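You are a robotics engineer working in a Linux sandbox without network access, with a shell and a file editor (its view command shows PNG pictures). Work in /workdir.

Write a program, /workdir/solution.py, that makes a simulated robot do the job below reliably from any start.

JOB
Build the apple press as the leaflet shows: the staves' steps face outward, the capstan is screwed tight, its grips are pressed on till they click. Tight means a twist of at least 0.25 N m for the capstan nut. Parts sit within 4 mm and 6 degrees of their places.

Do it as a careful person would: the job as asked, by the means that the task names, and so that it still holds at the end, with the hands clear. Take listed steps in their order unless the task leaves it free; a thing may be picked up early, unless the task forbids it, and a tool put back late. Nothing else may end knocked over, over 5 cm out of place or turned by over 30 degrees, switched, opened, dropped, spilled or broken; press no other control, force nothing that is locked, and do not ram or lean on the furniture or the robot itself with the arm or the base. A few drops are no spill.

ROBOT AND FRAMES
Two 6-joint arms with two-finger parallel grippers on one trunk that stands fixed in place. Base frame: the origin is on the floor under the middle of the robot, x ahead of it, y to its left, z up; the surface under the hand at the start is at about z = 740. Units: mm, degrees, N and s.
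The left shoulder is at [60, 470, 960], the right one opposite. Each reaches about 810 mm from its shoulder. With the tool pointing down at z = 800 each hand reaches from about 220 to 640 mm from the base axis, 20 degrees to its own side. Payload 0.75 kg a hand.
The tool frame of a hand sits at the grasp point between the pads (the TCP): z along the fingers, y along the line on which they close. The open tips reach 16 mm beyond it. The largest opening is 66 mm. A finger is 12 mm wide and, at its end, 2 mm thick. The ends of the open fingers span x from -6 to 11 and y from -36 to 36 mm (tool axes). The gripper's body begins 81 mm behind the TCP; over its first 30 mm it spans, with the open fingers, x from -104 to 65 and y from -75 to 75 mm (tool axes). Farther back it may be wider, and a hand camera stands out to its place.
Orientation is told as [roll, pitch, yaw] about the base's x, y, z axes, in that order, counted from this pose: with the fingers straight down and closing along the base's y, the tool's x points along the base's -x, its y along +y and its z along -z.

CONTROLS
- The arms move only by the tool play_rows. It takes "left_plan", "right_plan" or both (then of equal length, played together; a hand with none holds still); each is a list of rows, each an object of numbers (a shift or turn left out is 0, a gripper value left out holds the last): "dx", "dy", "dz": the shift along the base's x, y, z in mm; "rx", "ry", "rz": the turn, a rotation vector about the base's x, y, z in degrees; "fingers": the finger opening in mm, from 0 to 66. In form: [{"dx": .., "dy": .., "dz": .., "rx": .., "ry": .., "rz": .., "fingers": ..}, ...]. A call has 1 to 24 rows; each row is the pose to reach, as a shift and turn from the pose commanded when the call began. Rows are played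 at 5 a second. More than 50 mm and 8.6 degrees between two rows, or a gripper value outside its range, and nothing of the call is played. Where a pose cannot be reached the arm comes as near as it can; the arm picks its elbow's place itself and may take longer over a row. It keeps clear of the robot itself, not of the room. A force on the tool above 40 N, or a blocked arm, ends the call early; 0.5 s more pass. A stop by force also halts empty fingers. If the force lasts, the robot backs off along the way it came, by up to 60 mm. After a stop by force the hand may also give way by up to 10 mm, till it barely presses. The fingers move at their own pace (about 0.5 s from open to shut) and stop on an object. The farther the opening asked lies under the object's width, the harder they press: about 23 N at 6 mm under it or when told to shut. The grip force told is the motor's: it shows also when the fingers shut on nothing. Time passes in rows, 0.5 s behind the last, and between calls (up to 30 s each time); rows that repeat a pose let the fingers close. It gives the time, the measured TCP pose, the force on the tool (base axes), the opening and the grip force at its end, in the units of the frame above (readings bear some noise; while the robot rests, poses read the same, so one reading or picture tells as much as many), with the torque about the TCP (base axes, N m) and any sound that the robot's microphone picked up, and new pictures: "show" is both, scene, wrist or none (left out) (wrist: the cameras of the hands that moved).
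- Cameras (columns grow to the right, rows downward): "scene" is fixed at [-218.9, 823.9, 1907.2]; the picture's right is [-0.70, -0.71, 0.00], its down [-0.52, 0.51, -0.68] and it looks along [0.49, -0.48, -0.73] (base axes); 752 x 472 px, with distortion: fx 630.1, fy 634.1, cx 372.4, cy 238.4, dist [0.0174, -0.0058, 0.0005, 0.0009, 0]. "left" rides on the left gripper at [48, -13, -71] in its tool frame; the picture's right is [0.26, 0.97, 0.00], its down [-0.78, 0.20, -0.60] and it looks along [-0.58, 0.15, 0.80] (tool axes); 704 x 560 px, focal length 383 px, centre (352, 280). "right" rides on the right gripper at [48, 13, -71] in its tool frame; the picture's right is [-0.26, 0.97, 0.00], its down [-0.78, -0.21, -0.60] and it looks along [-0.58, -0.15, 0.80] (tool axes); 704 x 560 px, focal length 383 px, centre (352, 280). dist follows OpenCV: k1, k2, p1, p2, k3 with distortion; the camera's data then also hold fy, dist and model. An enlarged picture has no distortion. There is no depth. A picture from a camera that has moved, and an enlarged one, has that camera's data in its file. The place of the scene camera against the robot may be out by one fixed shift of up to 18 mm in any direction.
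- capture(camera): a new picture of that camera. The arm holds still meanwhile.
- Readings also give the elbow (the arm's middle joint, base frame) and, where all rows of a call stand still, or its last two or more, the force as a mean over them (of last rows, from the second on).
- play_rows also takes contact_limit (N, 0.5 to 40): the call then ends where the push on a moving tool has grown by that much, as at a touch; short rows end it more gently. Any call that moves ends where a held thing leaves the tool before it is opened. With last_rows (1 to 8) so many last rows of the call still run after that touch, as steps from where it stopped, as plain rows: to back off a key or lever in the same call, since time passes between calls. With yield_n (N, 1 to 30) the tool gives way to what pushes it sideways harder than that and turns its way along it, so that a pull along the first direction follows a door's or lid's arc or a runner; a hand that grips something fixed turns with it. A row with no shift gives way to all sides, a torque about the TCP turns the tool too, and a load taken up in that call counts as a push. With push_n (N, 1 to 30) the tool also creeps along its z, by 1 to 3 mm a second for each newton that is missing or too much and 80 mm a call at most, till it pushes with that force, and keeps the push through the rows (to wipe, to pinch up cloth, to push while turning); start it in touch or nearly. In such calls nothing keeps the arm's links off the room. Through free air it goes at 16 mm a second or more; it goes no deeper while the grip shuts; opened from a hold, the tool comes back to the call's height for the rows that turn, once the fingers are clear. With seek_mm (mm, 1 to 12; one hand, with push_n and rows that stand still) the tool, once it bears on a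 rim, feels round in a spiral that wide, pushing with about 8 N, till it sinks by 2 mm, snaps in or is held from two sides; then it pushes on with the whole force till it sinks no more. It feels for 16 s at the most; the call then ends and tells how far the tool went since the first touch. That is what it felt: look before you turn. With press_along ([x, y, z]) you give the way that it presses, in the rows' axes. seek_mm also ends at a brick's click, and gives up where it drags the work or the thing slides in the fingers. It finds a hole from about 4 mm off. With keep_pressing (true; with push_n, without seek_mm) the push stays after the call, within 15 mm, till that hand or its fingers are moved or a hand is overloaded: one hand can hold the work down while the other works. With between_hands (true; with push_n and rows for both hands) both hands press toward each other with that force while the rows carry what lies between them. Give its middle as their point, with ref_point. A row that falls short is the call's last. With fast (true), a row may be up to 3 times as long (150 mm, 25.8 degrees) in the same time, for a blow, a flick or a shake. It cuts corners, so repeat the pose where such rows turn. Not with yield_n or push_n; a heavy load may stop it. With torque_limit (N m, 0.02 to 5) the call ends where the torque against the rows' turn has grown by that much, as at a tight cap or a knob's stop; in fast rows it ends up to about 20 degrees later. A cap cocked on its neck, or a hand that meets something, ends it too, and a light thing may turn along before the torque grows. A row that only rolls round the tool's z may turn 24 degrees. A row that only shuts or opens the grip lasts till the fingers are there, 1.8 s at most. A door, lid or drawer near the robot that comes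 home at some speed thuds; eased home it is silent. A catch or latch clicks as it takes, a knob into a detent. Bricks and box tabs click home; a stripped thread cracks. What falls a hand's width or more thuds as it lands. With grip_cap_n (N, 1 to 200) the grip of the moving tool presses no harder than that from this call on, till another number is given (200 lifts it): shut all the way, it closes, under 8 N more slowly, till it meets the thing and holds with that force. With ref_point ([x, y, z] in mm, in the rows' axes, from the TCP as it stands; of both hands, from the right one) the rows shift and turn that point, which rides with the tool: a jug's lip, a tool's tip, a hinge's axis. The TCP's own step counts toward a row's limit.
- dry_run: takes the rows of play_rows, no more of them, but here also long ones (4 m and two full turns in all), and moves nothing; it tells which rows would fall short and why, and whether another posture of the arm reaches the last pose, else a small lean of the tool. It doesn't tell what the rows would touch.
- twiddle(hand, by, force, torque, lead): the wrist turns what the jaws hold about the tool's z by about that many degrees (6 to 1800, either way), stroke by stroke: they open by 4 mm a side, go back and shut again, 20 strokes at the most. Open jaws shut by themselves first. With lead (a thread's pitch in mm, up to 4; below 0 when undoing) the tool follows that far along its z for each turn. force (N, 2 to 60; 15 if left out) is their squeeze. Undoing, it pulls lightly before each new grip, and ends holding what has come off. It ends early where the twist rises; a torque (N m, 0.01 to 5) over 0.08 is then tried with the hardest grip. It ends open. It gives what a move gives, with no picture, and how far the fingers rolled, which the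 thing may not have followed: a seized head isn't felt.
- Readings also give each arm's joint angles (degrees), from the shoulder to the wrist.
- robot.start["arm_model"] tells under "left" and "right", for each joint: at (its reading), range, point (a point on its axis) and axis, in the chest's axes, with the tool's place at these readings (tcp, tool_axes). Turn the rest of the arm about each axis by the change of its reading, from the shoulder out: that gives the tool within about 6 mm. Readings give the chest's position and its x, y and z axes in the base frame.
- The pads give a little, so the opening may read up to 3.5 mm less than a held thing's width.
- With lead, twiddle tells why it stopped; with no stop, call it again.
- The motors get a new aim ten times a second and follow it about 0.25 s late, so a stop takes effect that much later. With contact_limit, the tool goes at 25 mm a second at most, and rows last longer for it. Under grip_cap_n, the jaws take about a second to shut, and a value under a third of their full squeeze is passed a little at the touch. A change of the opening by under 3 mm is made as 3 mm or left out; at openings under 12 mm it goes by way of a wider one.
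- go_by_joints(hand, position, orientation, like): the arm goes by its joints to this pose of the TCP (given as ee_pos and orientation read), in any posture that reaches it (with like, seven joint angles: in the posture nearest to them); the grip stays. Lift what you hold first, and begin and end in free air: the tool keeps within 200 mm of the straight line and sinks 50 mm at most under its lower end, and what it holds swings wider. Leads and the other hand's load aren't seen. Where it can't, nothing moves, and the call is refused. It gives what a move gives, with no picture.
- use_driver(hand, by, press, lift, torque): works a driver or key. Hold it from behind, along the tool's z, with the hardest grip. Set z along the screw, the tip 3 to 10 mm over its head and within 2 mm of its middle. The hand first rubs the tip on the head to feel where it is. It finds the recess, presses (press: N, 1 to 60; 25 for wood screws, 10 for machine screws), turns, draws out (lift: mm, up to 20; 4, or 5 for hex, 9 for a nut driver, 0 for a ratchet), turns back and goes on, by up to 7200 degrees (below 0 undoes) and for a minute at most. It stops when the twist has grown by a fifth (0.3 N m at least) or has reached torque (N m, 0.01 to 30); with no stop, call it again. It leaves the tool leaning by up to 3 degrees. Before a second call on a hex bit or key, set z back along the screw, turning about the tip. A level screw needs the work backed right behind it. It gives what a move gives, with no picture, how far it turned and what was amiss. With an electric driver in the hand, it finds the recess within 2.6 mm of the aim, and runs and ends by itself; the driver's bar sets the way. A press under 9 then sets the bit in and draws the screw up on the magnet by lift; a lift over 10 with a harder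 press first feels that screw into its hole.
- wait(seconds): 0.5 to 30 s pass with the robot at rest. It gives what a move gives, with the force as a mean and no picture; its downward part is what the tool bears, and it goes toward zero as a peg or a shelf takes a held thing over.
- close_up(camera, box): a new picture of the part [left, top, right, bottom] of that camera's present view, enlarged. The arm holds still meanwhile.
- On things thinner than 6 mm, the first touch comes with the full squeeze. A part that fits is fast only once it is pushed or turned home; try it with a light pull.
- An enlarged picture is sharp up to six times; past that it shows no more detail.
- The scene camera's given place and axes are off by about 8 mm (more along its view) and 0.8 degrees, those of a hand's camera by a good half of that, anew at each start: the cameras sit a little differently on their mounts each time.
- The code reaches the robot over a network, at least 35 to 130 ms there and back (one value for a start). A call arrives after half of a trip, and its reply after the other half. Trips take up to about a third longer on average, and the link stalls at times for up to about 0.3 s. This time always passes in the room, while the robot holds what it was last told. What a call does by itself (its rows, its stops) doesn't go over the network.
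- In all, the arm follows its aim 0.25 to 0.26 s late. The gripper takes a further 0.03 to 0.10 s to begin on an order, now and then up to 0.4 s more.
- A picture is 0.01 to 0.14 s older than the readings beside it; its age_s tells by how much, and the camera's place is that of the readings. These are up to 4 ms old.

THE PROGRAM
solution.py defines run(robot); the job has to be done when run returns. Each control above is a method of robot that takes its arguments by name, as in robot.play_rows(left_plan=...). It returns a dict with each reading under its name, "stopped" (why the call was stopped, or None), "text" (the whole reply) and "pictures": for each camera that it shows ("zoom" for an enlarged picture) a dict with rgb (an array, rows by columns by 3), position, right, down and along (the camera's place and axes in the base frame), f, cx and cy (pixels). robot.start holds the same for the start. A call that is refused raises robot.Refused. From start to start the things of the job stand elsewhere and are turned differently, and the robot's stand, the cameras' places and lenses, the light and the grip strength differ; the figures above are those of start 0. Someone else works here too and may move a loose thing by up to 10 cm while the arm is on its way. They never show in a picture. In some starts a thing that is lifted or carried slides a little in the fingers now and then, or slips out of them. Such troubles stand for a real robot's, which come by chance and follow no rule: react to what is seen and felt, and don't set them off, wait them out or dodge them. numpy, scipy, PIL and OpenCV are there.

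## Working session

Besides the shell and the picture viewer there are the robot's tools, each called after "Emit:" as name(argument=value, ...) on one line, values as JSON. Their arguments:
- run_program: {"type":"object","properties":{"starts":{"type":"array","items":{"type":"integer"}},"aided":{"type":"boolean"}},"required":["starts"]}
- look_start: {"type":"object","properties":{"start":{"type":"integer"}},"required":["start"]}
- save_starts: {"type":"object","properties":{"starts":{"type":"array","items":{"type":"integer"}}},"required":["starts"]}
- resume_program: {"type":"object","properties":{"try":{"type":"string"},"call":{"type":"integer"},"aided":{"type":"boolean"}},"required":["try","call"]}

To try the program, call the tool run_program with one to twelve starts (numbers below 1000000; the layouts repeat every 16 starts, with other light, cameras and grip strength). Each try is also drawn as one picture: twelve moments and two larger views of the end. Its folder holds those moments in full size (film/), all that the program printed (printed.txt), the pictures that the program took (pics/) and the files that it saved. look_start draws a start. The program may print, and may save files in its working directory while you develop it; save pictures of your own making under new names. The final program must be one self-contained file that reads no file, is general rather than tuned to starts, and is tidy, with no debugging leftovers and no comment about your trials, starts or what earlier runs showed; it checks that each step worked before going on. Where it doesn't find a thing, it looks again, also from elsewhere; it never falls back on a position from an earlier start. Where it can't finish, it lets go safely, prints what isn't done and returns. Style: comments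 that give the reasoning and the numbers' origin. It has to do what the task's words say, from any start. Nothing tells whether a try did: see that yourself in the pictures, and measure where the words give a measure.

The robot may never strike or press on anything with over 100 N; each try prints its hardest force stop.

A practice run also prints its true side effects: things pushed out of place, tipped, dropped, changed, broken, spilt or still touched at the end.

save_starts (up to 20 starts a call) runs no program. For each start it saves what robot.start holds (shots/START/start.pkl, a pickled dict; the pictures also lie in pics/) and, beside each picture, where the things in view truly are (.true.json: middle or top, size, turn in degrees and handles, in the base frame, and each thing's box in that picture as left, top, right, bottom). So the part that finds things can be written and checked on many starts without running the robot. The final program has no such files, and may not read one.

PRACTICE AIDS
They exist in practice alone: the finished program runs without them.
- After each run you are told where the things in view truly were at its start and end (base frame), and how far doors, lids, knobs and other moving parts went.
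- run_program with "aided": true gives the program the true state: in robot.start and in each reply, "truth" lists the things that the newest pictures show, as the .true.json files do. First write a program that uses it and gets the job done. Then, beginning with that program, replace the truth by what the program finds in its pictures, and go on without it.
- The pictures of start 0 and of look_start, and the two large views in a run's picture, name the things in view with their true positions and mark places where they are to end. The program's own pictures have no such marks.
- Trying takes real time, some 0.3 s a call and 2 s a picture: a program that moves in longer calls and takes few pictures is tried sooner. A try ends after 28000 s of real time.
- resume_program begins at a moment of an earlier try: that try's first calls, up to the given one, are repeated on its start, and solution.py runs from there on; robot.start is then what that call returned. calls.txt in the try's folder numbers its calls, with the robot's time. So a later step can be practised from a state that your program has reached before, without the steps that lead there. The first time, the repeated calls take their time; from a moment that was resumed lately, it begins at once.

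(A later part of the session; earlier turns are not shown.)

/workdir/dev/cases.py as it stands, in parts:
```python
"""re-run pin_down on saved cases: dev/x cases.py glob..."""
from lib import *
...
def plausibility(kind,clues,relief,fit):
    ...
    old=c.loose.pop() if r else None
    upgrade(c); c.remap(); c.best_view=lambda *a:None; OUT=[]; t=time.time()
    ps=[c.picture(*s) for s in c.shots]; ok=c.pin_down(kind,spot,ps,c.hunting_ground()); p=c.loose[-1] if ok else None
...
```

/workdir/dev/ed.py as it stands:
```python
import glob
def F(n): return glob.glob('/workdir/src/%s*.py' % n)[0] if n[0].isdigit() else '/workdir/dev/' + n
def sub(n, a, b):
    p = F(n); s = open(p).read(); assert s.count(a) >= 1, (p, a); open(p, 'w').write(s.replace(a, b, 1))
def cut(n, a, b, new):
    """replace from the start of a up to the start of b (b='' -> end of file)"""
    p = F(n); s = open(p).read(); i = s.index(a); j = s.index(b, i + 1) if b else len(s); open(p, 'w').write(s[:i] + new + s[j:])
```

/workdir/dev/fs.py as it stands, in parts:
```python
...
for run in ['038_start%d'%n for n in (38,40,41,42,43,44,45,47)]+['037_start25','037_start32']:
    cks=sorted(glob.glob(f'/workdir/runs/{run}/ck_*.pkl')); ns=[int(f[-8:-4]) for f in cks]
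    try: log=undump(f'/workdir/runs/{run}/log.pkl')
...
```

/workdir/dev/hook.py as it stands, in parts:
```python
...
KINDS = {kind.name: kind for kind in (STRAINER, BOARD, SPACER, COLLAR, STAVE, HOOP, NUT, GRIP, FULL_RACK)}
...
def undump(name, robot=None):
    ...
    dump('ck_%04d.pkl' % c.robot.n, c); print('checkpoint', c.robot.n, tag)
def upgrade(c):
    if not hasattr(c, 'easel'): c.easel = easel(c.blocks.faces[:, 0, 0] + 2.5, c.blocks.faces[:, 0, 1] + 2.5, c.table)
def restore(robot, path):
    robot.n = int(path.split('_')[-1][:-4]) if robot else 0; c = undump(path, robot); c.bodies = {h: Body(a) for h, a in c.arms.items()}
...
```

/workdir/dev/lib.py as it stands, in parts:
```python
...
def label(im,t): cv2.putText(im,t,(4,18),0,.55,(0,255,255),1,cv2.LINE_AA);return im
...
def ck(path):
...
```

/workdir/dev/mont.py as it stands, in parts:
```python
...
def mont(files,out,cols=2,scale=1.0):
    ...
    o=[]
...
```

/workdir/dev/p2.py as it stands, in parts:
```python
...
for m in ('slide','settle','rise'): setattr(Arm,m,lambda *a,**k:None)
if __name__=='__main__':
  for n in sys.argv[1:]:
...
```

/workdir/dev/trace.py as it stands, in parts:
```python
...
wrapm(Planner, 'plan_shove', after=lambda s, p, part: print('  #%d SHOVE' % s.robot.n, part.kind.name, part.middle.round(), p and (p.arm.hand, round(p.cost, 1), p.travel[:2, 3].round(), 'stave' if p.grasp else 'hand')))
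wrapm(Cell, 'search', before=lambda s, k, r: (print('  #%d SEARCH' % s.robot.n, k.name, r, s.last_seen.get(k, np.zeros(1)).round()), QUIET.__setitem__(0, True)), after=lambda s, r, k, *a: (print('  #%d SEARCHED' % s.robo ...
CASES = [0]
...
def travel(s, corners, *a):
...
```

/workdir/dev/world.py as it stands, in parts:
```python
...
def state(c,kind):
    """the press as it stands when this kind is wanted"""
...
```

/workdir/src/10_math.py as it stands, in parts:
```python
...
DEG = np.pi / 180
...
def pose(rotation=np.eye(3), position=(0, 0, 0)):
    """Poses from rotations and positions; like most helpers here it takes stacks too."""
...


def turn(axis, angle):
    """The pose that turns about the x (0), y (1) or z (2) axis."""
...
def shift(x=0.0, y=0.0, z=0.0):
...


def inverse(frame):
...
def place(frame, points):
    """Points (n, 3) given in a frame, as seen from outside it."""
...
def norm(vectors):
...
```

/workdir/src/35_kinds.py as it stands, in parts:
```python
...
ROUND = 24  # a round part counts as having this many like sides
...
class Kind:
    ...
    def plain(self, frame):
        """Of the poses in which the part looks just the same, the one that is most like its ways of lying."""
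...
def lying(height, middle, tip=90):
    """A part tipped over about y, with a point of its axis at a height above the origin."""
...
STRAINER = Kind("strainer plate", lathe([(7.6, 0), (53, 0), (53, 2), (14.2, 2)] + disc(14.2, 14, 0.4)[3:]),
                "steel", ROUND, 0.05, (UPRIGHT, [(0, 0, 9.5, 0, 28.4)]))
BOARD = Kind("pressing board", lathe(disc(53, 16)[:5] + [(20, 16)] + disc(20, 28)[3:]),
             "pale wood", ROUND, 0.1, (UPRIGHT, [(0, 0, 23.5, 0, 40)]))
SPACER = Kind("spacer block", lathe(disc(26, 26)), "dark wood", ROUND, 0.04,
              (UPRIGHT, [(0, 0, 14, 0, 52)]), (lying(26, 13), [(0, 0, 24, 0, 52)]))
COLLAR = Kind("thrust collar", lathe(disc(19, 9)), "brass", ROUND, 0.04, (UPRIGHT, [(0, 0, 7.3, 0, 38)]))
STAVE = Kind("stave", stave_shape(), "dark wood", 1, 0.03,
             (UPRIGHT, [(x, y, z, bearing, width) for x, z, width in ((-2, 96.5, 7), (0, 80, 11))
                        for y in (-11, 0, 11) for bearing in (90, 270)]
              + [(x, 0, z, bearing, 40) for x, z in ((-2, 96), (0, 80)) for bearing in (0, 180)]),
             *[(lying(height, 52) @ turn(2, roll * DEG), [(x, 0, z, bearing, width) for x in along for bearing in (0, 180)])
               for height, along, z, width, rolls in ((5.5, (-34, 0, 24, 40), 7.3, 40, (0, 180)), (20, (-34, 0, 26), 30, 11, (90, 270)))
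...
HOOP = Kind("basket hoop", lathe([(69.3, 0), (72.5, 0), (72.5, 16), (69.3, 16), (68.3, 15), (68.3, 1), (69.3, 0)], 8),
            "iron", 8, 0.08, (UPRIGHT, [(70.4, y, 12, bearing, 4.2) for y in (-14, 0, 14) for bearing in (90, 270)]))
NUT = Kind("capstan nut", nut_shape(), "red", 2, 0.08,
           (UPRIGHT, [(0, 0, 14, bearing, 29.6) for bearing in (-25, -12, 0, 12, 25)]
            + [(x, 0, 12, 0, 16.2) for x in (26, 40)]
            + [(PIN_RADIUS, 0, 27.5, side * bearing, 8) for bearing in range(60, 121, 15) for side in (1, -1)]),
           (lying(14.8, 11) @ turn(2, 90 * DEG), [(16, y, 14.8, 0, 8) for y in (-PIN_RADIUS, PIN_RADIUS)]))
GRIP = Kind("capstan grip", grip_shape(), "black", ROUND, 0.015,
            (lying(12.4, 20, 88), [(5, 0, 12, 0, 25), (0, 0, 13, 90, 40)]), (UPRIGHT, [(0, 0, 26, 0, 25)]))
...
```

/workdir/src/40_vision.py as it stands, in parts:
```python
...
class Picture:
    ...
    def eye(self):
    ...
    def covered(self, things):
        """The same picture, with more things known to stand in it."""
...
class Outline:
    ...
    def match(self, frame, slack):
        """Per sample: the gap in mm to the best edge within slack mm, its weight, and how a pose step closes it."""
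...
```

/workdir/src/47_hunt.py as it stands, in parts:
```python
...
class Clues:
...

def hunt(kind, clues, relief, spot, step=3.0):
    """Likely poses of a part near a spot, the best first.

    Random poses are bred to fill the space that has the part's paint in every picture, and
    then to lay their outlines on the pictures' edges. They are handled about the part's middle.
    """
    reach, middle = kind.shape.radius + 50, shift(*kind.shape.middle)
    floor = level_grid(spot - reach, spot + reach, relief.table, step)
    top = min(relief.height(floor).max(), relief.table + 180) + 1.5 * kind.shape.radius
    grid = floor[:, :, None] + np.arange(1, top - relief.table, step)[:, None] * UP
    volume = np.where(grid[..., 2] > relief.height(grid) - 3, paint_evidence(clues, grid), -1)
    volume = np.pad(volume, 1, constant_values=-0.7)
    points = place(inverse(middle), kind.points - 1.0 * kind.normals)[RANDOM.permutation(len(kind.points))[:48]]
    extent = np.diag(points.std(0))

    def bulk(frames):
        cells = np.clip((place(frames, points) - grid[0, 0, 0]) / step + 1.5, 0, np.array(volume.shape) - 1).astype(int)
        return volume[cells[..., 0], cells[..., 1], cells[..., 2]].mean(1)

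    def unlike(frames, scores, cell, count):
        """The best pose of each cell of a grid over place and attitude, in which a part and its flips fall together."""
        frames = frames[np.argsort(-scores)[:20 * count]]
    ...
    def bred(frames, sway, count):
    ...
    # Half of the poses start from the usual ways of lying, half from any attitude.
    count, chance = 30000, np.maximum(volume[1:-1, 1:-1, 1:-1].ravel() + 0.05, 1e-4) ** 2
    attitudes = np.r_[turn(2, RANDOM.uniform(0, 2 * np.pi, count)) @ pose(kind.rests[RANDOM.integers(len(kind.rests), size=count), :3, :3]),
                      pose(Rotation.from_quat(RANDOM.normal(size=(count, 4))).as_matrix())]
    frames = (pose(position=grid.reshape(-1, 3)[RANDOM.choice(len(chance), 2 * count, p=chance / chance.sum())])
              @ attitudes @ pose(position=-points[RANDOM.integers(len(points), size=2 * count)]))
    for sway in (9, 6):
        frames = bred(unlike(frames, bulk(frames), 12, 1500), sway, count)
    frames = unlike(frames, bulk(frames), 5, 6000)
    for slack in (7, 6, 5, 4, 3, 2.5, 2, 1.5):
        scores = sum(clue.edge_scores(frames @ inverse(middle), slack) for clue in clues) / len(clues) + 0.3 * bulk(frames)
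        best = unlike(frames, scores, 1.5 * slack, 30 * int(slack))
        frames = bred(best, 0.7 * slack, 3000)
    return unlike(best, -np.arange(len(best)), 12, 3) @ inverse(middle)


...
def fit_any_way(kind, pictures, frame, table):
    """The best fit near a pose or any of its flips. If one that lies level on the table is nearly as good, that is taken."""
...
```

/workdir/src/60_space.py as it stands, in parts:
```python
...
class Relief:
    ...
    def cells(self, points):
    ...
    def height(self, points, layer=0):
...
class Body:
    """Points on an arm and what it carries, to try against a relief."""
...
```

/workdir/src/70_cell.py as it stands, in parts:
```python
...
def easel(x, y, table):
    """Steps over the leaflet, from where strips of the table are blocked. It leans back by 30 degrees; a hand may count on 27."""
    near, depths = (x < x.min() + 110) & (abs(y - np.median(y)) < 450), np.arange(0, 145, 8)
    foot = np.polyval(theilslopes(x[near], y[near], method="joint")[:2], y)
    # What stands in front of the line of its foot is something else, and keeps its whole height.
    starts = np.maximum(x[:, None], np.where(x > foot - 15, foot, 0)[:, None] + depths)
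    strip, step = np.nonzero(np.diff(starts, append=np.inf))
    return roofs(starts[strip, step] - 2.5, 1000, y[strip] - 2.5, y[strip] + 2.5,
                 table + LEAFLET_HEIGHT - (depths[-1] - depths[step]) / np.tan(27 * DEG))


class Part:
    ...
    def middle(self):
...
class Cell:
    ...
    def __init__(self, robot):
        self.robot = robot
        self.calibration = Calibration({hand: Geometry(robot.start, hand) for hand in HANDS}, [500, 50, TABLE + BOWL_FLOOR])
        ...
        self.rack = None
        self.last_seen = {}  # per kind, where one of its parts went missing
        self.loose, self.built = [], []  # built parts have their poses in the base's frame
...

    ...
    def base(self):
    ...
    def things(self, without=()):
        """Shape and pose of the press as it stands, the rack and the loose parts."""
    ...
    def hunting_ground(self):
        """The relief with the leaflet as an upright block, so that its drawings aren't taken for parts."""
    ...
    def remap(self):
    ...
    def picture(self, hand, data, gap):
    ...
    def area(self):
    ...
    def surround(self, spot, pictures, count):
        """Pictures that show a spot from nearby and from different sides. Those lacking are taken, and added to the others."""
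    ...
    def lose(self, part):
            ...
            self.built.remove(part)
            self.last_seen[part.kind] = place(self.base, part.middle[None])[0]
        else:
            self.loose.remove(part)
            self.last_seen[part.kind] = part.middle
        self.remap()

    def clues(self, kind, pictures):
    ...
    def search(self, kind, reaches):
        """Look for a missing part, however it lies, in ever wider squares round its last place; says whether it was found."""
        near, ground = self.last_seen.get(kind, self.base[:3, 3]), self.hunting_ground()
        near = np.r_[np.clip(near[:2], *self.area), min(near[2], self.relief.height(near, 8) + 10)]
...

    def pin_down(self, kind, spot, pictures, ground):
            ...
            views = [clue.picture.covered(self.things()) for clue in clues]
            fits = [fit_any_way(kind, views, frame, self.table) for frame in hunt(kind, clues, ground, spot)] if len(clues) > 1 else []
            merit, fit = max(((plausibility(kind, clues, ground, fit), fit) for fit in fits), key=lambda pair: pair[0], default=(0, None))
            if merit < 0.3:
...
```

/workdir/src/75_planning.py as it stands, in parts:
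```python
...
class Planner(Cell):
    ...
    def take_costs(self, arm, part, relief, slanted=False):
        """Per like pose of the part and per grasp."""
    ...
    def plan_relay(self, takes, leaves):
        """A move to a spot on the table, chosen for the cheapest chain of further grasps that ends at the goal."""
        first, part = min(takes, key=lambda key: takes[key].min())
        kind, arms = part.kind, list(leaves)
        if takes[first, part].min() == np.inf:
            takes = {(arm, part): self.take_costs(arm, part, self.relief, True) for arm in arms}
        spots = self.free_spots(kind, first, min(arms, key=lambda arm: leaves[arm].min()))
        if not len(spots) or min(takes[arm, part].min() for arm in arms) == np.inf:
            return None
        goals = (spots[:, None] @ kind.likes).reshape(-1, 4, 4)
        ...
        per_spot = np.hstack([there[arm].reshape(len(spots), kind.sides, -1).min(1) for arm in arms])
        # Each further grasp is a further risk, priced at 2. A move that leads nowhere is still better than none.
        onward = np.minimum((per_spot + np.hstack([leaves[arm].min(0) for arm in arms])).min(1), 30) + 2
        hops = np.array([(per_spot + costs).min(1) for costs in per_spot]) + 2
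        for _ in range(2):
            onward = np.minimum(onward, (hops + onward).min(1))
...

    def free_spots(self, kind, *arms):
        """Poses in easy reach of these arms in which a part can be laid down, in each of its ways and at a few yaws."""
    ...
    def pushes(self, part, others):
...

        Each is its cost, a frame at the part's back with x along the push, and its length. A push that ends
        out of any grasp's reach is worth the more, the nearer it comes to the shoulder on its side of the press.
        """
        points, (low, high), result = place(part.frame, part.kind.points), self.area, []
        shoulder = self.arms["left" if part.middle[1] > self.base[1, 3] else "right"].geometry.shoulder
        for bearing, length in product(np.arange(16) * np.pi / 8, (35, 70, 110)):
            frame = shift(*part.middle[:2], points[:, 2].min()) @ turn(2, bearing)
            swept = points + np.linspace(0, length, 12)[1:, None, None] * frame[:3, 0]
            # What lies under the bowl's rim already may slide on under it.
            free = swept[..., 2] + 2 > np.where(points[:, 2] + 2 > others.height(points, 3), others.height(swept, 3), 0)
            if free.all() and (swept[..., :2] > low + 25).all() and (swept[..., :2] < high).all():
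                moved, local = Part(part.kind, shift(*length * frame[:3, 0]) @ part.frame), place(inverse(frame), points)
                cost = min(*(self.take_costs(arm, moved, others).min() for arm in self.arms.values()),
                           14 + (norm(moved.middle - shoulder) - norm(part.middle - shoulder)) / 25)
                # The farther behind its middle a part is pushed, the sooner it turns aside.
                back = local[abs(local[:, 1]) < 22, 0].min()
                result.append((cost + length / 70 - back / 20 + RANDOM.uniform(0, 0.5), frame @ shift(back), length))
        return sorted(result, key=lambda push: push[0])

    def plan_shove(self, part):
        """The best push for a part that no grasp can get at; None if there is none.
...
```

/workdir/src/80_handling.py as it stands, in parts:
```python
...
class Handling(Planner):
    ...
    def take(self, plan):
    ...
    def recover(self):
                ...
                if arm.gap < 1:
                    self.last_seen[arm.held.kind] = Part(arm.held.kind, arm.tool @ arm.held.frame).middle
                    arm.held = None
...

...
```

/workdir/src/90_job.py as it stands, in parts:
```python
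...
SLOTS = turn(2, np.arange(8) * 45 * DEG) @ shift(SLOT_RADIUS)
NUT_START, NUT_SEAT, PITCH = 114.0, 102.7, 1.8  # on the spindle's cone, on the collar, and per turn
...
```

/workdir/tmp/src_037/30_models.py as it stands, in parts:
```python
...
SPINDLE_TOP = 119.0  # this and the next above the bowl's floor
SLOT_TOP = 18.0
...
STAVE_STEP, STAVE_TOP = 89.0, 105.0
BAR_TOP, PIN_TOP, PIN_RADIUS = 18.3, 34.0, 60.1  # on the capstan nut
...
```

View /workdir/tmp/m.png

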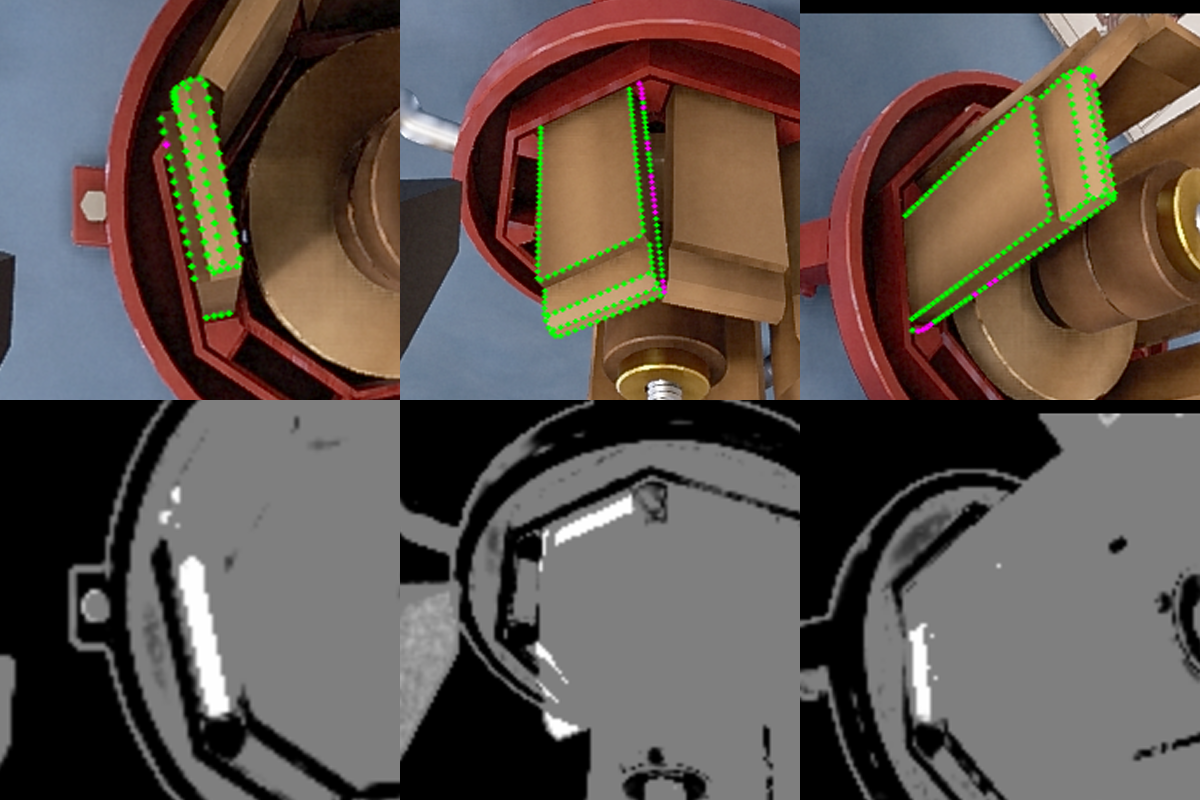

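```bash
cd /workdir && cat > /tmp/e.py <<'E'
from ed import *
sub('47','''def hunt(kind, clues, relief, spot, step=3.0):
    """Likely poses of a part near a spot, the best first.
''','''def hunt(kind, clues, relief, spot, last, step=3.0):
    """Likely poses of a part near a spot, the best first; last is its last known pose.
''')
sub('47','''    volume = np.pad(volume, 1, constant_values=-0.7)
''','''    volume = np.pad(volume, 1, constant_values=-0.7)
    floating = np.pad(np.maximum(grid[..., 2] - relief.height(grid, 5) - 10, 0), 1, "edge")
''')
sub('47','''        cells = np.clip((place(frames, points) - grid[0, 0, 0]) / step + 1.5, 0, np.array(volume.shape) - 1).astype(int)
        return volume[cells[..., 0], cells[..., 1], cells[..., 2]].mean(1)
''','''        cells = tuple(np.clip((place(frames, points) - grid[0, 0, 0]) / step + 1.5, 0, np.array(volume.shape) - 1).astype(int).T)
        return volume[cells].mean(0) - 0.03 * floating[cells].min(0)
''')
sub('47','''    frames = unlike(frames, bulk(frames), 5, 6000)
''','''    frames = unlike(frames, bulk(frames), 5, 6000)
    if norm((last @ middle)[:2, 3] - spot[:2]) < reach:  # it may have dropped straight down
        frames = np.r_[frames, bred(shift(z=-np.arange(0, 90, 3)) @ last @ middle, 5, 2000)]
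''')
sub('70','self.last_seen = {}  # per kind, where one of its parts went missing','self.last_seen = {}  # per kind, the pose from which one of its parts went missing')
sub('70','self.last_seen[part.kind] = place(self.base, part.middle[None])[0]','self.last_seen[part.kind] = self.base @ part.frame')
sub('70','self.last_seen[part.kind] = part.middle','self.last_seen[part.kind] = part.frame')
sub('70','near, ground = self.last_seen.get(kind, self.base[:3, 3]), self.hunting_ground()','near, ground = Part(kind, self.last_seen.setdefault(kind, self.base)).middle, self.hunting_ground()')
sub('70','''            fits = [fit_any_way(kind, views, frame, self.table) for frame in hunt(kind, clues, ground, spot)] if len(clues) > 1 else []
''','''            frames = hunt(kind, clues, ground, spot, self.last_seen[kind]) if len(clues) > 1 else []
            fits = [fit_any_way(kind, views, frame, self.table) for frame in frames]
''')
sub('80','self.last_seen[arm.held.kind] = Part(arm.held.kind, arm.tool @ arm.held.frame).middle','self.last_seen[arm.held.kind] = arm.tool @ arm.held.frame')
sub('trace.py',"s.last_seen.get(k, np.zeros(1)).round()","s.last_seen.get(k, np.eye(4))[:3, 3].round()")
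sub('hook.py',"def upgrade(c):\n","def upgrade(c):\n    c.last_seen = {k: v if v.ndim == 2 else shift(*(v - k.shape.middle)) for k, v in c.last_seen.items()}\n")
sub('cases.py',"c.best_view=lambda *a:None;","c.best_view=lambda *a:None; c.last_seen.setdefault(kind,c.base);")
E
dev/x /tmp/e.py; cat > /tmp/e.py <<'E'
from lib import *
c,kind,spot,r=undump('/workdir/runs/042_start49/case_0515_6.pkl'); c.bodies={h:Body(a) for h,a in c.arms.items()}
upgrade(c); c.remap(); c.best_view=lambda *a:None
ps=[c.picture(*s) for s in c.shots]
ch=c.surround(spot,ps,3); clues=c.clues(kind,ch); views=[cl.picture.covered(c.things()) for cl in clues]; g=c.hunting_ground()
for last in (shift(0,0,0),shift(0,0,0),shift(1,-1,36)@c.base@SLOTS[3],shift(-2,2,36)@c.base@SLOTS[3]):
  for f in hunt(kind,clues,g,spot,last)[:2]:
    fit=fit_any_way(kind,views,f,c.table); print(Part(kind,f).middle.round(),f[:3,2].round(2),'->',Part(kind,fit.frame).middle.round(),fit.frame[:3,2].round(2),'%.2f/%d'%(fit.share,fit.count),'%.2f'%plausibility(kind,clues,g,fit))
E
dev/x /tmp/e.py; (timeout 560 dev/x cases.py '042_start5[045]/case*' '042_start62/case*' | sed 's/array//g; s/np.float64//g' | tr -s ' ' | cut -c1-200 > /tmp/cases.txt; awk '{print}' /tmp/cases.txt | sed 's/(\[/[/g; s/\])/]/g' | cut -c5-175)
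```

```text
[441. 105. 847.] [0.09 0.09 0.99] -> [441. 105. 847.] [0.08 0.08 0.99] 0.91/438 0.90
[447. 103. 844.] [0.04 0.08 1.  ] -> [441. 105. 847.] [0.09 0.08 0.99] 0.91/439 0.89
[441. 105. 847.] [0.1  0.07 0.99] -> [441. 105. 847.] [0.08 0.08 0.99] 0.91/438 0.90
[446. 105. 846.] [0.01 0.08 1.  ] -> [441. 105. 847.] [0.08 0.08 0.99] 0.91/438 0.90
[441. 105. 848.] [0.09 0.08 0.99] -> [441. 105. 847.] [0.08 0.08 0.99] 0.91/438 0.90
[443. 105. 844.] [0.14 0.05 0.99] -> [441. 105. 847.] [0.08 0.08 0.99] 0.91/438 0.90
[442. 105. 848.] [0.07 0.09 0.99] -> [441. 105. 847.] [0.08 0.08 0.99] 0.91/438 0.90
[447. 104. 844.] [0.04 0.08 1.  ] -> [441. 105. 847.] [0.08 0.08 0.99] 0.91/439 0.90
start50/case_0149_1 block 3s old ([326., -99., 751.], [-0.01, 0. , 1. ]) new 0.81/3 ([326., -99., 751.], [-0., 0., 1.], [], dtype=float64)) true ([323., -96., 753.], -159,
start50/case_0171_2 block 2s old ([332., -94., 753.], [-0., -0., 1.]) new 0.83/3 ([332., -94., 753.], [-0., -0., 1.], [], dtype=float64)) true ([330., -90., 753.], -156, 0
start50/case_0313_3 stave 14s old ([338., 165., 746.], [-1. , -0.06, 0.01]) new 0.67/5 ([338., 165., 746.], [-1. , -0.06, 0.01], [15., 91., 81.]) true ([334., 169., 745.],
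start50/case_0351_4 stave 12s old ([338., 164., 745.], [-1., -0., 0.]) new 0.74/5 ([338., 164., 745.], [-1., -0., 0.], [40., 82., 82.]) true ([334., 168., 745.], -120, 90)
start50/case_0398_5 stave 5s old ([355., -74., 745.], [1., 0., 0.]) new 0.94/3 ([355., -74., 745.], [1., 0., 0.], [150., 96., 96.]) true ([352., -70., 745.], -55, 90)
start50/case_0425_6 stave 5s old ([452., 254., 765.], [ 1. , -0. , 0.01]) new 0.89/3 ([452., 254., 765.], [ 1. , -0. , 0.01], [158., 120., 114.]) true ([447., 258., 763.],
start50/case_0474_7 stave 5s old ([ 410., -166., 791.], [-0., -0., 1.]) new 0.88/3 ([ 410., -166., 791.], [-0., -0., 1.], [55., 43., 74.]) true ([ 408., -161., 792.], -70,
start50/case_0526_8 stave 4s old ([410., 143., 752.], [ 0.96, -0.27, -0.01]) new 0.78/2 ([410., 143., 752.], [ 0.96, -0.27, -0.01], [61., 26., 24.]) true ([405., 146., 750
start54/case_0087_1 n grip 4s old ([ 716., -256., 753.], [-1. , -0. , 0.03]) new 0.71/3 ([ 716., -256., 753.], [-1. , -0. , 0.03], [204.]) true ([ 721., -253., 753.], 148,
start54/case_0186_2 block 3s old ([465., 108., 761.], [-0.38, 0. , 0.92]) new 0.83/3 ([465., 108., 761.], [-0.38, 0. , 0.92], [], dtype=float64)) true ([469., 108., 761.],
start54/case_0256_3 collar 3s old ([ 644., -299., 743.], [-0.01, 0. , 1. ]) new 0.82/3 ([ 644., -299., 743.], [-0.01, 0. , 1. ], [], dtype=float64)) true ([ 650., -298., 7
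start54/case_0312_4 stave 6s old ([291., 78., 763.], [ 0.08, -1. , -0.06]) new 0.83/3 ([292., 78., 763.], [ 0.03, -1. , -0.06], [52., 47., 49.]) true ([296., 76., 763.], 9
start54/case_0421_5 stave 5s old ([394., 102., 792.], [ 0.01, -0. , 1. ]) new 0.84/3 ([394., 102., 792.], [ 0.01, -0. , 1. ], [104., 85., 119.]) true ([397., 102., 792.], 
start54/case_0577_6 stave 6s old ([294., 185., 766.], [ 0.01, -1. , -0.01]) new 0.57/3 ([293., 185., 769.], [ 0.01, -1. , -0.08], [57., 45., 50.]) true ([296., 184., 766.]
start54/case_0612_7 stave 7s old ([502., 117., 744.], [1. , 0. , 0.01]) new 0.86/3 ([502., 117., 744.], [1. , 0. , 0.01], [155., 73., 82.]) true ([505., 117., 745.], 104, 
start55/case_0240_1 collar 3s old ([329., 2., 746.], [-0., -0., 1.]) new 0.82/3 ([329., 2., 746.], [-0., -0., 1.], [], dtype=float64)) true ([330., 2., 744.], 146, 0)
start55/case_0261_2 collar 3s old ([329., 4., 745.], [-0., 0., 1.]) new 0.84/3 ([329., 4., 745.], [-0., -0., 1.], [], dtype=float64)) true ([331., 4., 744.], 152, 0)
start55/case_0357_3 stave 4s old ([421., 386., 764.], [-1., -0., 0.]) new 0.89/3 ([421., 386., 764.], [-1., -0., 0.], [36., 78., 41.]) true ([425., 385., 763.], -72, 90)
start62/case_0104_1 n grip 3s old ([465., 23., 752.], [-1. , 0. , 0.04]) new 0.70/3 ([465., 23., 752.], [-1. , 0. , 0.04], [160.]) true ([466., 22., 752.], 119, 87)
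start62/case_0197_2 block 2s old ([ 549., -232., 752.], [-0., -0., 1.]) new 0.70/3 ([ 549., -232., 752.], [-0., 0., 1.], [], dtype=float64)) true ([ 550., -232., 753.], 15
start62/case_0324_3 collar 3s old None new -0.29/3 None true []
start62/case_0329_4 collar 3s old ([506., 4., 744.], [-0., -0., 1.]) new 0.81/3 ([506., 4., 744.], [-0., -0., 1.], [], dtype=float64)) true []
start62/case_0409_5 stave 7s old ([388., 281., 745.], [-1., 0., 0.]) new 0.96/3 ([388., 281., 745.], [-1., 0., 0.], [25., 68., 71.]) true ([390., 280., 745.], -72, 90)
start62/case_0447_6 stave 12s old ([428., 381., 763.], [-1. , 0. , 0.01]) new 0.93/5 ([428., 381., 763.], [-1., -0., 0.], [ 15., 108., 44.]) true ([430., 380., 763.], -120
start62/case_0511_7 stave 6s old ([377., 442., 799.], [-0.21, -0. , 0.98]) new 0.76/3 ([377., 442., 797.], [-0.21, -0. , 0.98], [53., 62., 84.]) true ([378., 442., 798.], 
start62/case_0550_8 stave 6s old ([480., 633., 792.], [0., 0., 1.]) new 0.85/3 ([480., 633., 792.], [0., 0., 1.], [ 73., 88., 127.]) true ([483., 631., 792.], -161, 0)
start62/case_0590_9 stave 6s old ([331., 360., 798.], [-0.21, 0. , 0.98]) new 0.80/3 ([331., 360., 798.], [-0.21, 0. , 0.98], [ 61., 85., 131.]) true ([332., 359., 798.], /workdir/src/70_cell.py:23: SmallSampleWarning: One or more sample arguments is too small; all returned values will be NaN. See documentation for sample size requirements.
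  foot = np.polyval(theilslopes(x[near], y[near], method="joint")[:2], y)
```

```bash
cd /workdir && cat > /tmp/e.py <<'E'
from ed import *
sub('70','''    near, depths = (x < x.min() + 110) & (abs(y - np.median(y)) < 450), np.arange(0, 145, 8)
''','''    central, depths = abs(y - np.median(y)) < 450, np.arange(0, 145, 8)
    near = central & (x < x[central].min() + 110)
''')
E
dev/x /tmp/e.py; cat > /tmp/s.py <<'E'
import glob,re,collections
tk=collections.Counter(); sl=collections.Counter()
for d in sorted(glob.glob('/workdir/runs/03[5-8]_*')+glob.glob('/workdir/runs/04[02]_*')):
    try: L=open(d+'/printed.txt').read().split('\n')
    except: continue
    kind=None; ev=[]; n=0
    for i,l in enumerate(L):
        m=re.search(r'plan (.*?) (left|right) ',l)
        if m: kind=m.group(1); w=re.search(r' w (\d+)',l).group(1)
        if 'taken gap' in l: tk[kind]+=1; n+=1
        if re.match(r'  #\d+ play_rows stopped.*left the tool',l): sl[kind]+=1; ev.append(kind[-5:]+w+'@%d'%n)
    if n>3: print(d[14:],n,ev)
print(tk,sl)
E
python3 /tmp/s.py
```

```text
035_start1 18 []
035_start5 6 ['stave40@6']
035_start8 27 [' hoop4@26']
035_start9 10 []
037_start25 15 []
037_start27 4 []
037_start32 14 ['stave7@14', 'stave7@14']
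037_start34 4 ['block52@3']
038_start38 21 []
038_start40 23 []
038_start41 33 []
038_start42 20 []
038_start43 22 ['board40@3', 'n nut8@18']
038_start44 19 []
038_start45 27 ['ollar38@8', ' grip25@26']
038_start47 16 []
040_start48 20 []
040_start51 18 []
040_start53 25 [' hoop4@20']
040_start56 22 []
040_start57 24 [' hoop4@18']
040_start59 19 []
040_start60 20 []
042_start49 16 ['ollar38@4']
042_start50 31 ['block52@3', 'stave7@11']
042_start52 21 []
042_start54 27 []
042_start55 24 ['ollar38@7']
042_start58 23 ['block52@10', 'stave11@23']
042_start61 30 ['stave11@2', 'block52@11']
042_start62 32 []
Counter({'stave': 328, 'spacer block': 87, 'capstan grip': 54, 'thrust collar': 40, 'strainer plate': 36, 'pressing board': 34, 'basket hoop': 32, 'capstan nut': 23}) Counter({'stave': 6, 'spacer block': 4, 'basket hoop': 3, 'thrust collar': 3, 'pressing board': 1, 'capstan nut': 1, 'capstan grip': 1, 'strainer plate': 1})
```

```bash
cd /workdir && N=300 W=140 dev/sm 042_start52 | grep -v -E 'plaus|^checkpoint' | sed 's/np.float64//; s/array//' | awk '/capstan nut on/{f=1} f' | head -32; cat > /tmp/e.py <<'E'
from lib import *
for f in sorted(glob.glob('/workdir/runs/042_start52/ck_06[3-9]*.pkl')): print(f[-8:],end=' ')
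E
dev/x /tmp/e.py
```

```text
== #614 t=1600 cpu=128 put the capstan nut on the spindle (6)
  #628 INJECTED DROP carry [592. -84. 873.]
  #629 play_rows None ['heard: thud']
Trying to put the capstan nut on the spindle: injected drop.
== #630 t=1640 cpu=130 put the capstan nut on the spindle (6)
  #630 SEARCH capstan nut (110, 220) [593. -84. 891.]
  #640 SEARCHED True [ 534.6 -102.   756.6] [-0.01  1.    0.  ] cpu 135
  #640 SHOVE capstan nut [ 552. -102.  757.] ('right', (10.0), ([40., 16.]), 'hand')
  #646 SEARCH capstan nut (110, 220) [591. -85. 757.]
  #657 SEARCHED True [563.1 -93.7 754.8] [0. 1. 0.] cpu 144
  #657 SHOVE capstan nut [578. -85. 755.] ('right', (12.5), ([40., 16.]), 'hand')
  #665 SEARCH capstan nut (110, 220) [617. -69. 755.]
  #674 SEARCHED True [591.6 -79.1 756.8] [-0.  1.  0.] cpu 153
  #674 SHOVE capstan nut [603. -66. 757.] ('right', (15.5), ([43.,  0.]), 'hand')
  #679 SEARCH capstan nut (110, 220) [646. -66. 757.]
  #691 SEARCHED True [611.  -79.2 754.8] [0.01 1.   0.  ] cpu 160
  #691 SHOVE capstan nut [622. -67. 755.] ('right', (26.8), ([43.,  0.]), 'hand')
  #700 SEARCH capstan nut (110, 220) [665. -67. 755.]
  #717 SEARCHED True [630.5 -79.7 754.2] [ 0.01  1.   -0.  ] cpu 169
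  #717 SHOVE capstan nut [642. -68. 754.] ('right', (27.9), ([ 0., 43.]), 'hand')
  #723 SEARCH capstan nut (110, 220) [642. -25. 754.]
  #738 SEARCHED True [627.7 -59.6 754.9] [ 0.01  1.   -0.  ] cpu 175
  #738 SHOVE capstan nut [640. -47. 755.] ('right', (29.3), ([43.,  0.]), 'hand')
Trying to put the capstan nut on the spindle: no grasp gets the capstan nut to its place.
== #744 t=2031 cpu=177 put the capstan nut on the spindle (6)
  #744 SEARCH capstan nut (110, 220) [683. -47. 755.]
  #759 SEARCHED True [647.7 -59.9 754.8] [0. 1. 0.] cpu 182
  #759 SHOVE capstan nut [661. -50. 755.] None
Trying to put the capstan nut on the spindle: no hand can get at the capstan nut.
== #759 t=2078 cpu=184 put the capstan nut on the spindle (6)
  #759 SHOVE capstan nut [661. -50. 755.] None
Trying to put the capstan nut on the spindle: no hand can get at the capstan nut.
```

```bash
cd /workdir && cat > dev/mc.py <<'E'
"""dev/x mc.py kind way count seed: dropped parts, ideal actions; prints dead ends"""
from lib import *
RUNS=['040_start48','040_start51','040_start53','040_start56','040_start57','040_start59','040_start60','042_start49','042_start50','042_start52','042_start54','042_start55','042_start58','042_start61','042_start62']
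from world import state
def setup(kind,frame0,rng):
    run=RUNS[rng.integers(len(RUNS))]; c=ck(sorted(glob.glob(f'/workdir/runs/{run}/ck_*.pkl'))[0]); state(c,kind)
    order=[STRAINER,BOARD,SPACER,COLLAR,STAVE,HOOP,NUT,GRIP]
    c.loose=[p for p in c.loose if order.index(p.kind)>=order.index(kind)]
    mine=[p for p in c.loose if p.kind is kind]; rng.shuffle(mine); src=mine[0]; c.loose.remove(src)
    if kind is STAVE:
        k=rng.integers(8); far=np.argsort([-s[0,3] for s in SLOTS]); c.built+=[Part(STAVE,SLOTS[i]) for i in far[:7]]
        c.loose=[p for p in c.loose if p.kind is not STAVE]; seats=SLOTS[far[7]][None]; e,r=SLOT_TOP,1
    elif kind is NUT: seats=shift(z=NUT_START)@turn(2,np.arange(ROUND)*2*np.pi/ROUND); e,r=5,-4
    elif kind is HOOP: seats=shift(z=STAVE_STEP)@HOOP.likes; e,r=16,10
    elif kind is GRIP: seats=np.concatenate([shift(z=103)@pin@GRIP.likes for pin in shift(np.array([PIN_RADIUS,-PIN_RADIUS]),0,BAR_TOP)[:1]]); e,r=16,0; c.loose=[]
    else:
        level=max((place(p.frame,p.kind.points)[:,2].max() for p in c.built),default=0.); seats=shift(z=level)@kind.likes; e,r=SPINDLE_TOP-level,2
        c.loose=[p for p in c.loose if p.kind is not kind]
    c.remap()
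    while True:
        xy=src.middle[:2]+(c.base[:2,3]-src.middle[:2])*rng.uniform(0,.8)+rng.normal(0,55,2)
        f=turn(2,rng.uniform(0,2*np.pi))@frame0; m=place(f,kind.shape.middle[None])[0]; f=shift(*(xy-m[:2]),c.table)@f
        pts=place(f,kind.points)
        if xy[0]>c.area[0][0] and (c.relief.height(pts,1)<=c.table).all(): break
    p=Part(kind,f); c.loose.append(p); c.remap()
    return run,c,p,c.base@seats,e,r
def solve(c,p,goals,e,r):
    acts=[]
    for _ in range(7):
        plan=c.plan([p],shift(z=r+1)@goals,e-r+18)
        if plan is None:
            s=c.plan_shove(p)
            if s is None: return False,acts
            acts.append('S%.0f'%s.cost); p.frame=shift(*s.travel[:3,3]*(1-8/norm(s.travel[:3,3])))@p.frame
        elif plan.final: return True,acts+['F%.1f'%plan.cost]
        else: acts.append('R%.0f'%plan.cost); p.frame=p.kind.plain(plan.goal)
        c.remap()
    return False,acts
def pic(c,p,t):
    h=c.relief.layers[:,0].reshape(1750,850)/4; y=int(c.base[1,3])
    im=cv2.applyColorMap(np.clip(h*1.6+25*(h>0),0,255).astype(np.uint8),cv2.COLORMAP_TURBO)
    for q in place(p.frame,p.kind.points): cv2.circle(im,(int(q[0]-150),int(q[1]+900)),1,(255,255,255))
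    im=im[900+y-420:900+y+420,0:650]
    return label(cv2.resize(np.ascontiguousarray(np.rot90(np.flipud(im))),None,fx=.45,fy=.45,interpolation=cv2.INTER_AREA),t)
if __name__=='__main__':
    kind=[k for k in KINDS.values() if sys.argv[1] in k.name and 'rack' not in k.name][0]
    frame0=kind.rests[int(sys.argv[2])] if sys.argv[2]!='u' else shift(z=kind.points[:,2].max())@turn(0,np.pi)
    seeds=[int(s) for s in sys.argv[3].split(',')] if ',' in sys.argv[3] else range(int(sys.argv[3]))
    bad=[];ims=[];cnt=Counter(); t0=time.time()
    for seed in seeds:
        run,c,p,goals,e,r=setup(kind,frame0,np.random.default_rng(seed)); m=p.middle; im=pic(c,p,str(seed))
        ok,acts=solve(c,p,goals,e,r); cnt[''.join(a[0] for a in acts)+'' if ok else 'FAIL']+=1
        if not ok: print(' ',seed,run[-2:],m[:2].round(),acts,flush=True); ims.append(im); bad.append(seed)
    print(kind.name,sys.argv[2],dict(cnt),','.join(map(str,bad)),'%.0fs'%(time.time()-t0))
    if ims: mont(ims[:16],'/workdir/tmp/mc_%s%s.png'%(sys.argv[1],sys.argv[2]),4,1)
E
(timeout 550 dev/x mc.py stave 1 50 > /tmp/a.txt 2>&1 &  timeout 550 dev/x mc.py nut 1 40 > /tmp/b.txt 2>&1; wait); cat /tmp/a.txt /tmp/b.txt
```

```text
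stave 1 {'RF': 26, 'RRF': 18, 'SRF': 4, 'SRRF': 2}  233s
  3 58 [573. -88.] ['S11', 'S13', 'S16', 'S27', 'S29']
  7 62 [617.  25.] []
  10 55 [611.  82.] []
  11 53 [ 619. -188.] ['S10', 'S12', 'S25']
  13 61 [ 610. -110.] ['S26', 'S26', 'S30']
  17 55 [533. -31.] ['S11', 'S13', 'S27']
  19 50 [535. -56.] ['S29', 'S27', 'S27']
  21 57 [667.  62.] []
  22 55 [638.  31.] []
  23 48 [636.   0.] []
  26 58 [613.  29.] ['S28']
  27 48 [612. -11.] ['S18', 'S13', 'S14', 'S14', 'S14', 'S15', 'S16']
  29 62 [576.   3.] ['S26', 'S29']
  38 56 [ 687. -461.] ['S10', 'S11', 'S13', 'S16', 'S22', 'S28']
capstan nut 1 {'F': 20, 'FAIL': 14, 'SF': 3, 'SSSSF': 2, 'SSF': 1} 3,7,10,11,13,17,19,21,22,23,26,27,29,38 209s
```

```bash
cd /workdir && cat > /tmp/e.py <<'E'
from ed import *
sub('35','''           (lying(14.8, 11) @ turn(2, 90 * DEG), [(16, y, 14.8, 0, 8) for y in (-PIN_RADIUS, PIN_RADIUS)]))
''','''           (lying(14.8, 11) @ turn(2, 90 * DEG), [(16, y, 14.8, 0, 8) for y in (-PIN_RADIUS, PIN_RADIUS)] + [(-7, 0, 14.8, 0, 29.6)]
            + [(x, y, z, bearing, width) for x, y, z, width in ((0, 0, 23, 22), (3, -35, 16, 8.1), (3, 35, 16, 8.1)) for bearing in (90, 270)]),
           (lying(PIN_TOP, 0, 180), [(0, 0, 30, bearing, 29.6) for bearing in range(0, 180, 30)]))
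''')
sub('75','''        if takes[first, part].min() == np.inf:
            takes = {(arm, part): self.take_costs(arm, part, self.relief, True) for arm in arms}
        spots = self.free_spots(kind, first, min(arms, key=lambda arm: leaves[arm].min()))
''','''        spots = self.free_spots(kind, first, min(arms, key=lambda arm: leaves[arm].min()))
''')
sub('75','''        first, part = min(takes, key=lambda key: takes[key].min())
''','''        if min(take.min() for take in takes.values()) == np.inf:
            takes = {key: self.take_costs(*key, self.relief, True) for key in takes}
        first, part = min(takes, key=lambda key: takes[key].min())
''')
sub('75','''        if not len(spots) or min(takes[arm, part].min() for arm in arms) == np.inf:
''','''        if not len(spots) or takes[first, part].min() == np.inf:
''')
sub('75','''        # Each further grasp is a further risk, priced at 2. A move that leads nowhere is still better than none.
        onward = np.minimum((per_spot + np.hstack([leaves[arm].min(0) for arm in arms])).min(1), 30) + 2
        hops = np.array([(per_spot + costs).min(1) for costs in per_spot]) + 2
''','''        # Each further grasp is a further risk, the more so near the table's edge. A move that leads nowhere is still better than none.
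        risk = 2 + 2 * np.exp((self.area[0][0] - spots[:, 0, 3]) / 50)
        onward = np.minimum((per_spot + np.hstack([leaves[arm].min(0) for arm in arms])).min(1), 30) + risk
        hops = np.array([(per_spot + costs).min(1) for costs in per_spot]) + risk[:, None]
''')
cut('75','''        Each is its cost, a frame at''','''                # The farther behind its middle''','''        Each is its cost, a frame at the part's back with x along the push, and its length. A push that ends
        out of any grasp's reach is worth the more, the nearer it comes to the shoulder on its side of the press,
        and isn't made if it leads away from there and out of easy reach.
        """
        points, (low, high), result = place(part.frame, part.kind.points), self.area, []
        shoulder = self.arms["left" if part.middle[1] > self.base[1, 3] else "right"].geometry.shoulder
        low, high = np.minimum(low + 25, points.min(0)[:2]), np.maximum(high, points.max(0)[:2])
        for bearing, length in product(np.arange(16) * np.pi / 8, (35, 70, 110)):
            frame = shift(*part.middle[:2], points[:, 2].min()) @ turn(2, bearing)
            swept = points + np.linspace(0, length, 12)[1:, None, None] * frame[:3, 0]
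            # What lies under the bowl's rim already may slide on under it.
            free = swept[..., 2] + 2 > np.where(points[:, 2] + 2 > others.height(points, 3), others.height(swept, 3), 0)
            if free.all() and (swept[..., :2] > low).all() and (swept[..., :2] < high).all():
                moved, local = Part(part.kind, shift(*length * frame[:3, 0]) @ part.frame), place(inverse(frame), points)
                before, after = norm(part.middle - shoulder), norm(moved.middle - shoulder)
                cost = min(*(self.take_costs(arm, moved, others).min() for arm in self.arms.values()),
                           14 + (after - before) / 25 if after < max(before, 620) else np.inf)
''')
E
dev/x /tmp/e.py; sed -n '/def pushes/,/def plan_shove/p' src/75_planning.py | tail -12; (timeout 550 dev/x mc.py nut u 30 > /tmp/a.txt 2>&1 &  timeout 550 dev/x mc.py nut 1 40 > /tmp/b.txt 2>&1; wait); cat /tmp/a.txt /tmp/b.txt
```

```text
            free = swept[..., 2] + 2 > np.where(points[:, 2] + 2 > others.height(points, 3), others.height(swept, 3), 0)
            if free.all() and (swept[..., :2] > low).all() and (swept[..., :2] < high).all():
                moved, local = Part(part.kind, shift(*length * frame[:3, 0]) @ part.frame), place(inverse(frame), points)
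                before, after = norm(part.middle - shoulder), norm(moved.middle - shoulder)
                cost = min(*(self.take_costs(arm, moved, others).min() for arm in self.arms.values()),
                           14 + (after - before) / 25 if after < max(before, 620) else np.inf)
                # The farther behind its middle a part is pushed, the sooner it turns aside.
                back = local[abs(local[:, 1]) < 22, 0].min()
                result.append((cost + length / 70 - back / 20 + RANDOM.uniform(0, 0.5), frame @ shift(back), length))
        return sorted(result, key=lambda push: push[0])

    def plan_shove(self, part):
  7 62 [617.  25.] []
  10 55 [606.  64.] []
  21 57 [735. 153.] []
  26 58 [613.  29.] []
capstan nut u {'RF': 14, 'RRF': 11, 'FAIL': 4, 'SRRF': 1} 7,10,21,26 216s
  7 62 [617.  25.] []
  10 55 [611.  82.] []
  21 57 [667.  62.] []
  22 55 [638.  31.] []
capstan nut 1 {'F': 20, 'RF': 15, 'FAIL': 4, 'SRF': 1} 7,10,21,22 139s
```

```bash
cd /workdir && cat > /tmp/e.py <<'E'
from ed import *
cut('35','''           (lying(14.8, 11) @ turn(2, 90 * DEG)''','''GRIP = Kind''','''           (lying(14.8, 11) @ turn(2, 90 * DEG), [(16, y, 14.8, 0, 8) for y in (-PIN_RADIUS, PIN_RADIUS)]
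            + [(x, y, z, bearing, width) for x, y, z, width in ((0, 0, 23, 22), (3, -35, 16, 8.1), (3, 35, 16, 8.1))
               for bearing in (90, 270)]))
''')
sub('mc.py',"frame0=kind.rests[int(sys.argv[2])] if sys.argv[2]!='u' else shift(z=kind.points[:,2].max())@turn(0,np.pi)","frame0=kind.rests[int(sys.argv[2])] if sys.argv[2][0]!='u' else turn(0,float(sys.argv[2][1:])*DEG); frame0=shift(z=-place(frame0,kind.points)[:,2].min())@frame0")
E
dev/x /tmp/e.py; ( (timeout 250 dev/x mc.py nut u132 20; timeout 100 dev/x mc.py strainer u166 15; timeout 100 dev/x mc.py board u160 15;  timeout 100 dev/x mc.py collar 0 40) > /tmp/a.txt 2>&1 &  (timeout 200 dev/x mc.py spacer 1 30; timeout 200 dev/x mc.py grip 0 30; timeout 150 dev/x mc.py hoop 0 15 ) > /tmp/b.txt 2>&1; wait); cat /tmp/a.txt /tmp/b.txt
```

```text
  1 49 [ 529. -128.] ['S11', 'S12', 'S11', 'S12', 'S13', 'S11', 'S13']
  7 62 [617.  25.] []
  8 54 [ 594. -127.] ['S15', 'S16']
  10 55 [606.  64.] []
  16 50 [604. -66.] ['S24']
  17 55 [533. -31.] ['S12', 'S13', 'S12', 'S13', 'S12', 'S14', 'S12']
  19 50 [644. -42.] []
capstan nut u132 {'RF': 11, 'FAIL': 7, 'SSRF': 2} 1,7,8,10,16,17,19 124s
  0 58 [287.  58.] ['S18', 'S18', 'S22', 'S18', 'S21', 'S18', 'S22']
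  1 49 [371. -90.] ['S17', 'S19', 'S22', 'S20', 'S23', 'S21', 'S22']
  2 58 [326. -79.] ['S18', 'S21', 'S18', 'S22', 'S18', 'S22', 'S18']
  3 58 [362.  18.] ['S17', 'S18', 'S21', 'S18', 'S21', 'S18', 'S21']
  4 54 [ 345. -165.] ['S18', 'S19', 'S20', 'S19', 'S20', 'S19', 'S20']
  5 54 [ 350. -215.] ['S18', 'S19', 'S20', 'S19', 'S20', 'S19', 'S20']
Traceback (most recent call last):
  File "/workdir/dev/mc.py", line 51, in <module>
    run,c,p,goals,e,r=setup(kind,frame0,np.random.default_rng(seed)); m=p.middle; im=pic(c,p,str(seed))
                      ~~~~~^^^^^^^^^^^^^^^^^^^^^^^^^^^^^^^^^^^^^^^^^
  File "/workdir/dev/mc.py", line 9, in setup
    mine=[p for p in c.loose if p.kind is kind]; rng.shuffle(mine); src=mine[0]; c.loose.remove(src)
                                                                        ~~~~^^^
IndexError: list index out of range
spacer block 1 {'F': 17, 'RF': 13}  24s
  16 50 [661.  -7.] []
capstan grip 0 {'F': 12, 'RF': 16, 'FAIL': 1, 'SRF': 1} 16 51s
basket hoop 0 {'F': 15}  5s
```

```bash
cd /workdir && sed -i "s/,'042_start62'\]/]/" dev/mc.py && ( (timeout 200 dev/x mc.py collar 0 50; timeout 100 dev/x mc.py spacer 0 40; timeout 100 dev/x mc.py grip 1 30; timeout 150 dev/x mc.py nut 0 30 ) > /tmp/a.txt 2>&1 &  (timeout 250 dev/x mc.py stave 3 30; timeout 200 dev/x mc.py stave 2 30; timeout 100 dev/x mc.py strainer 0 30 ) > /tmp/b.txt 2>&1; wait); cat /tmp/a.txt /tmp/b.txt | tail -40
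```

```text
Traceback (most recent call last):
  File "/workdir/dev/mc.py", line 51, in <module>
    run,c,p,goals,e,r=setup(kind,frame0,np.random.default_rng(seed)); m=p.middle; im=pic(c,p,str(seed))
                      ~~~~~^^^^^^^^^^^^^^^^^^^^^^^^^^^^^^^^^^^^^^^^^
  File "/workdir/dev/mc.py", line 9, in setup
    mine=[p for p in c.loose if p.kind is kind]; rng.shuffle(mine); src=mine[0]; c.loose.remove(src)
                                                                        ~~~~^^^
IndexError: list index out of range
spacer block 0 {'RF': 4, 'F': 36}  18s
capstan grip 1 {'RF': 8, 'F': 22}  29s
  21 57 [735. 153.] []
capstan nut 0 {'F': 28, 'SF': 1, 'FAIL': 1} 21 29s
  24 59 [245. 302.] []
stave 3 {'RF': 19, 'RRF': 10, 'FAIL': 1} 24 106s
  0 55 [453. 293.] []
stave 2 {'FAIL': 1, 'F': 15, 'RF': 11, 'SF': 2, 'SRF': 1} 0 52s
strainer plate 0 {'F': 30}  8s
```

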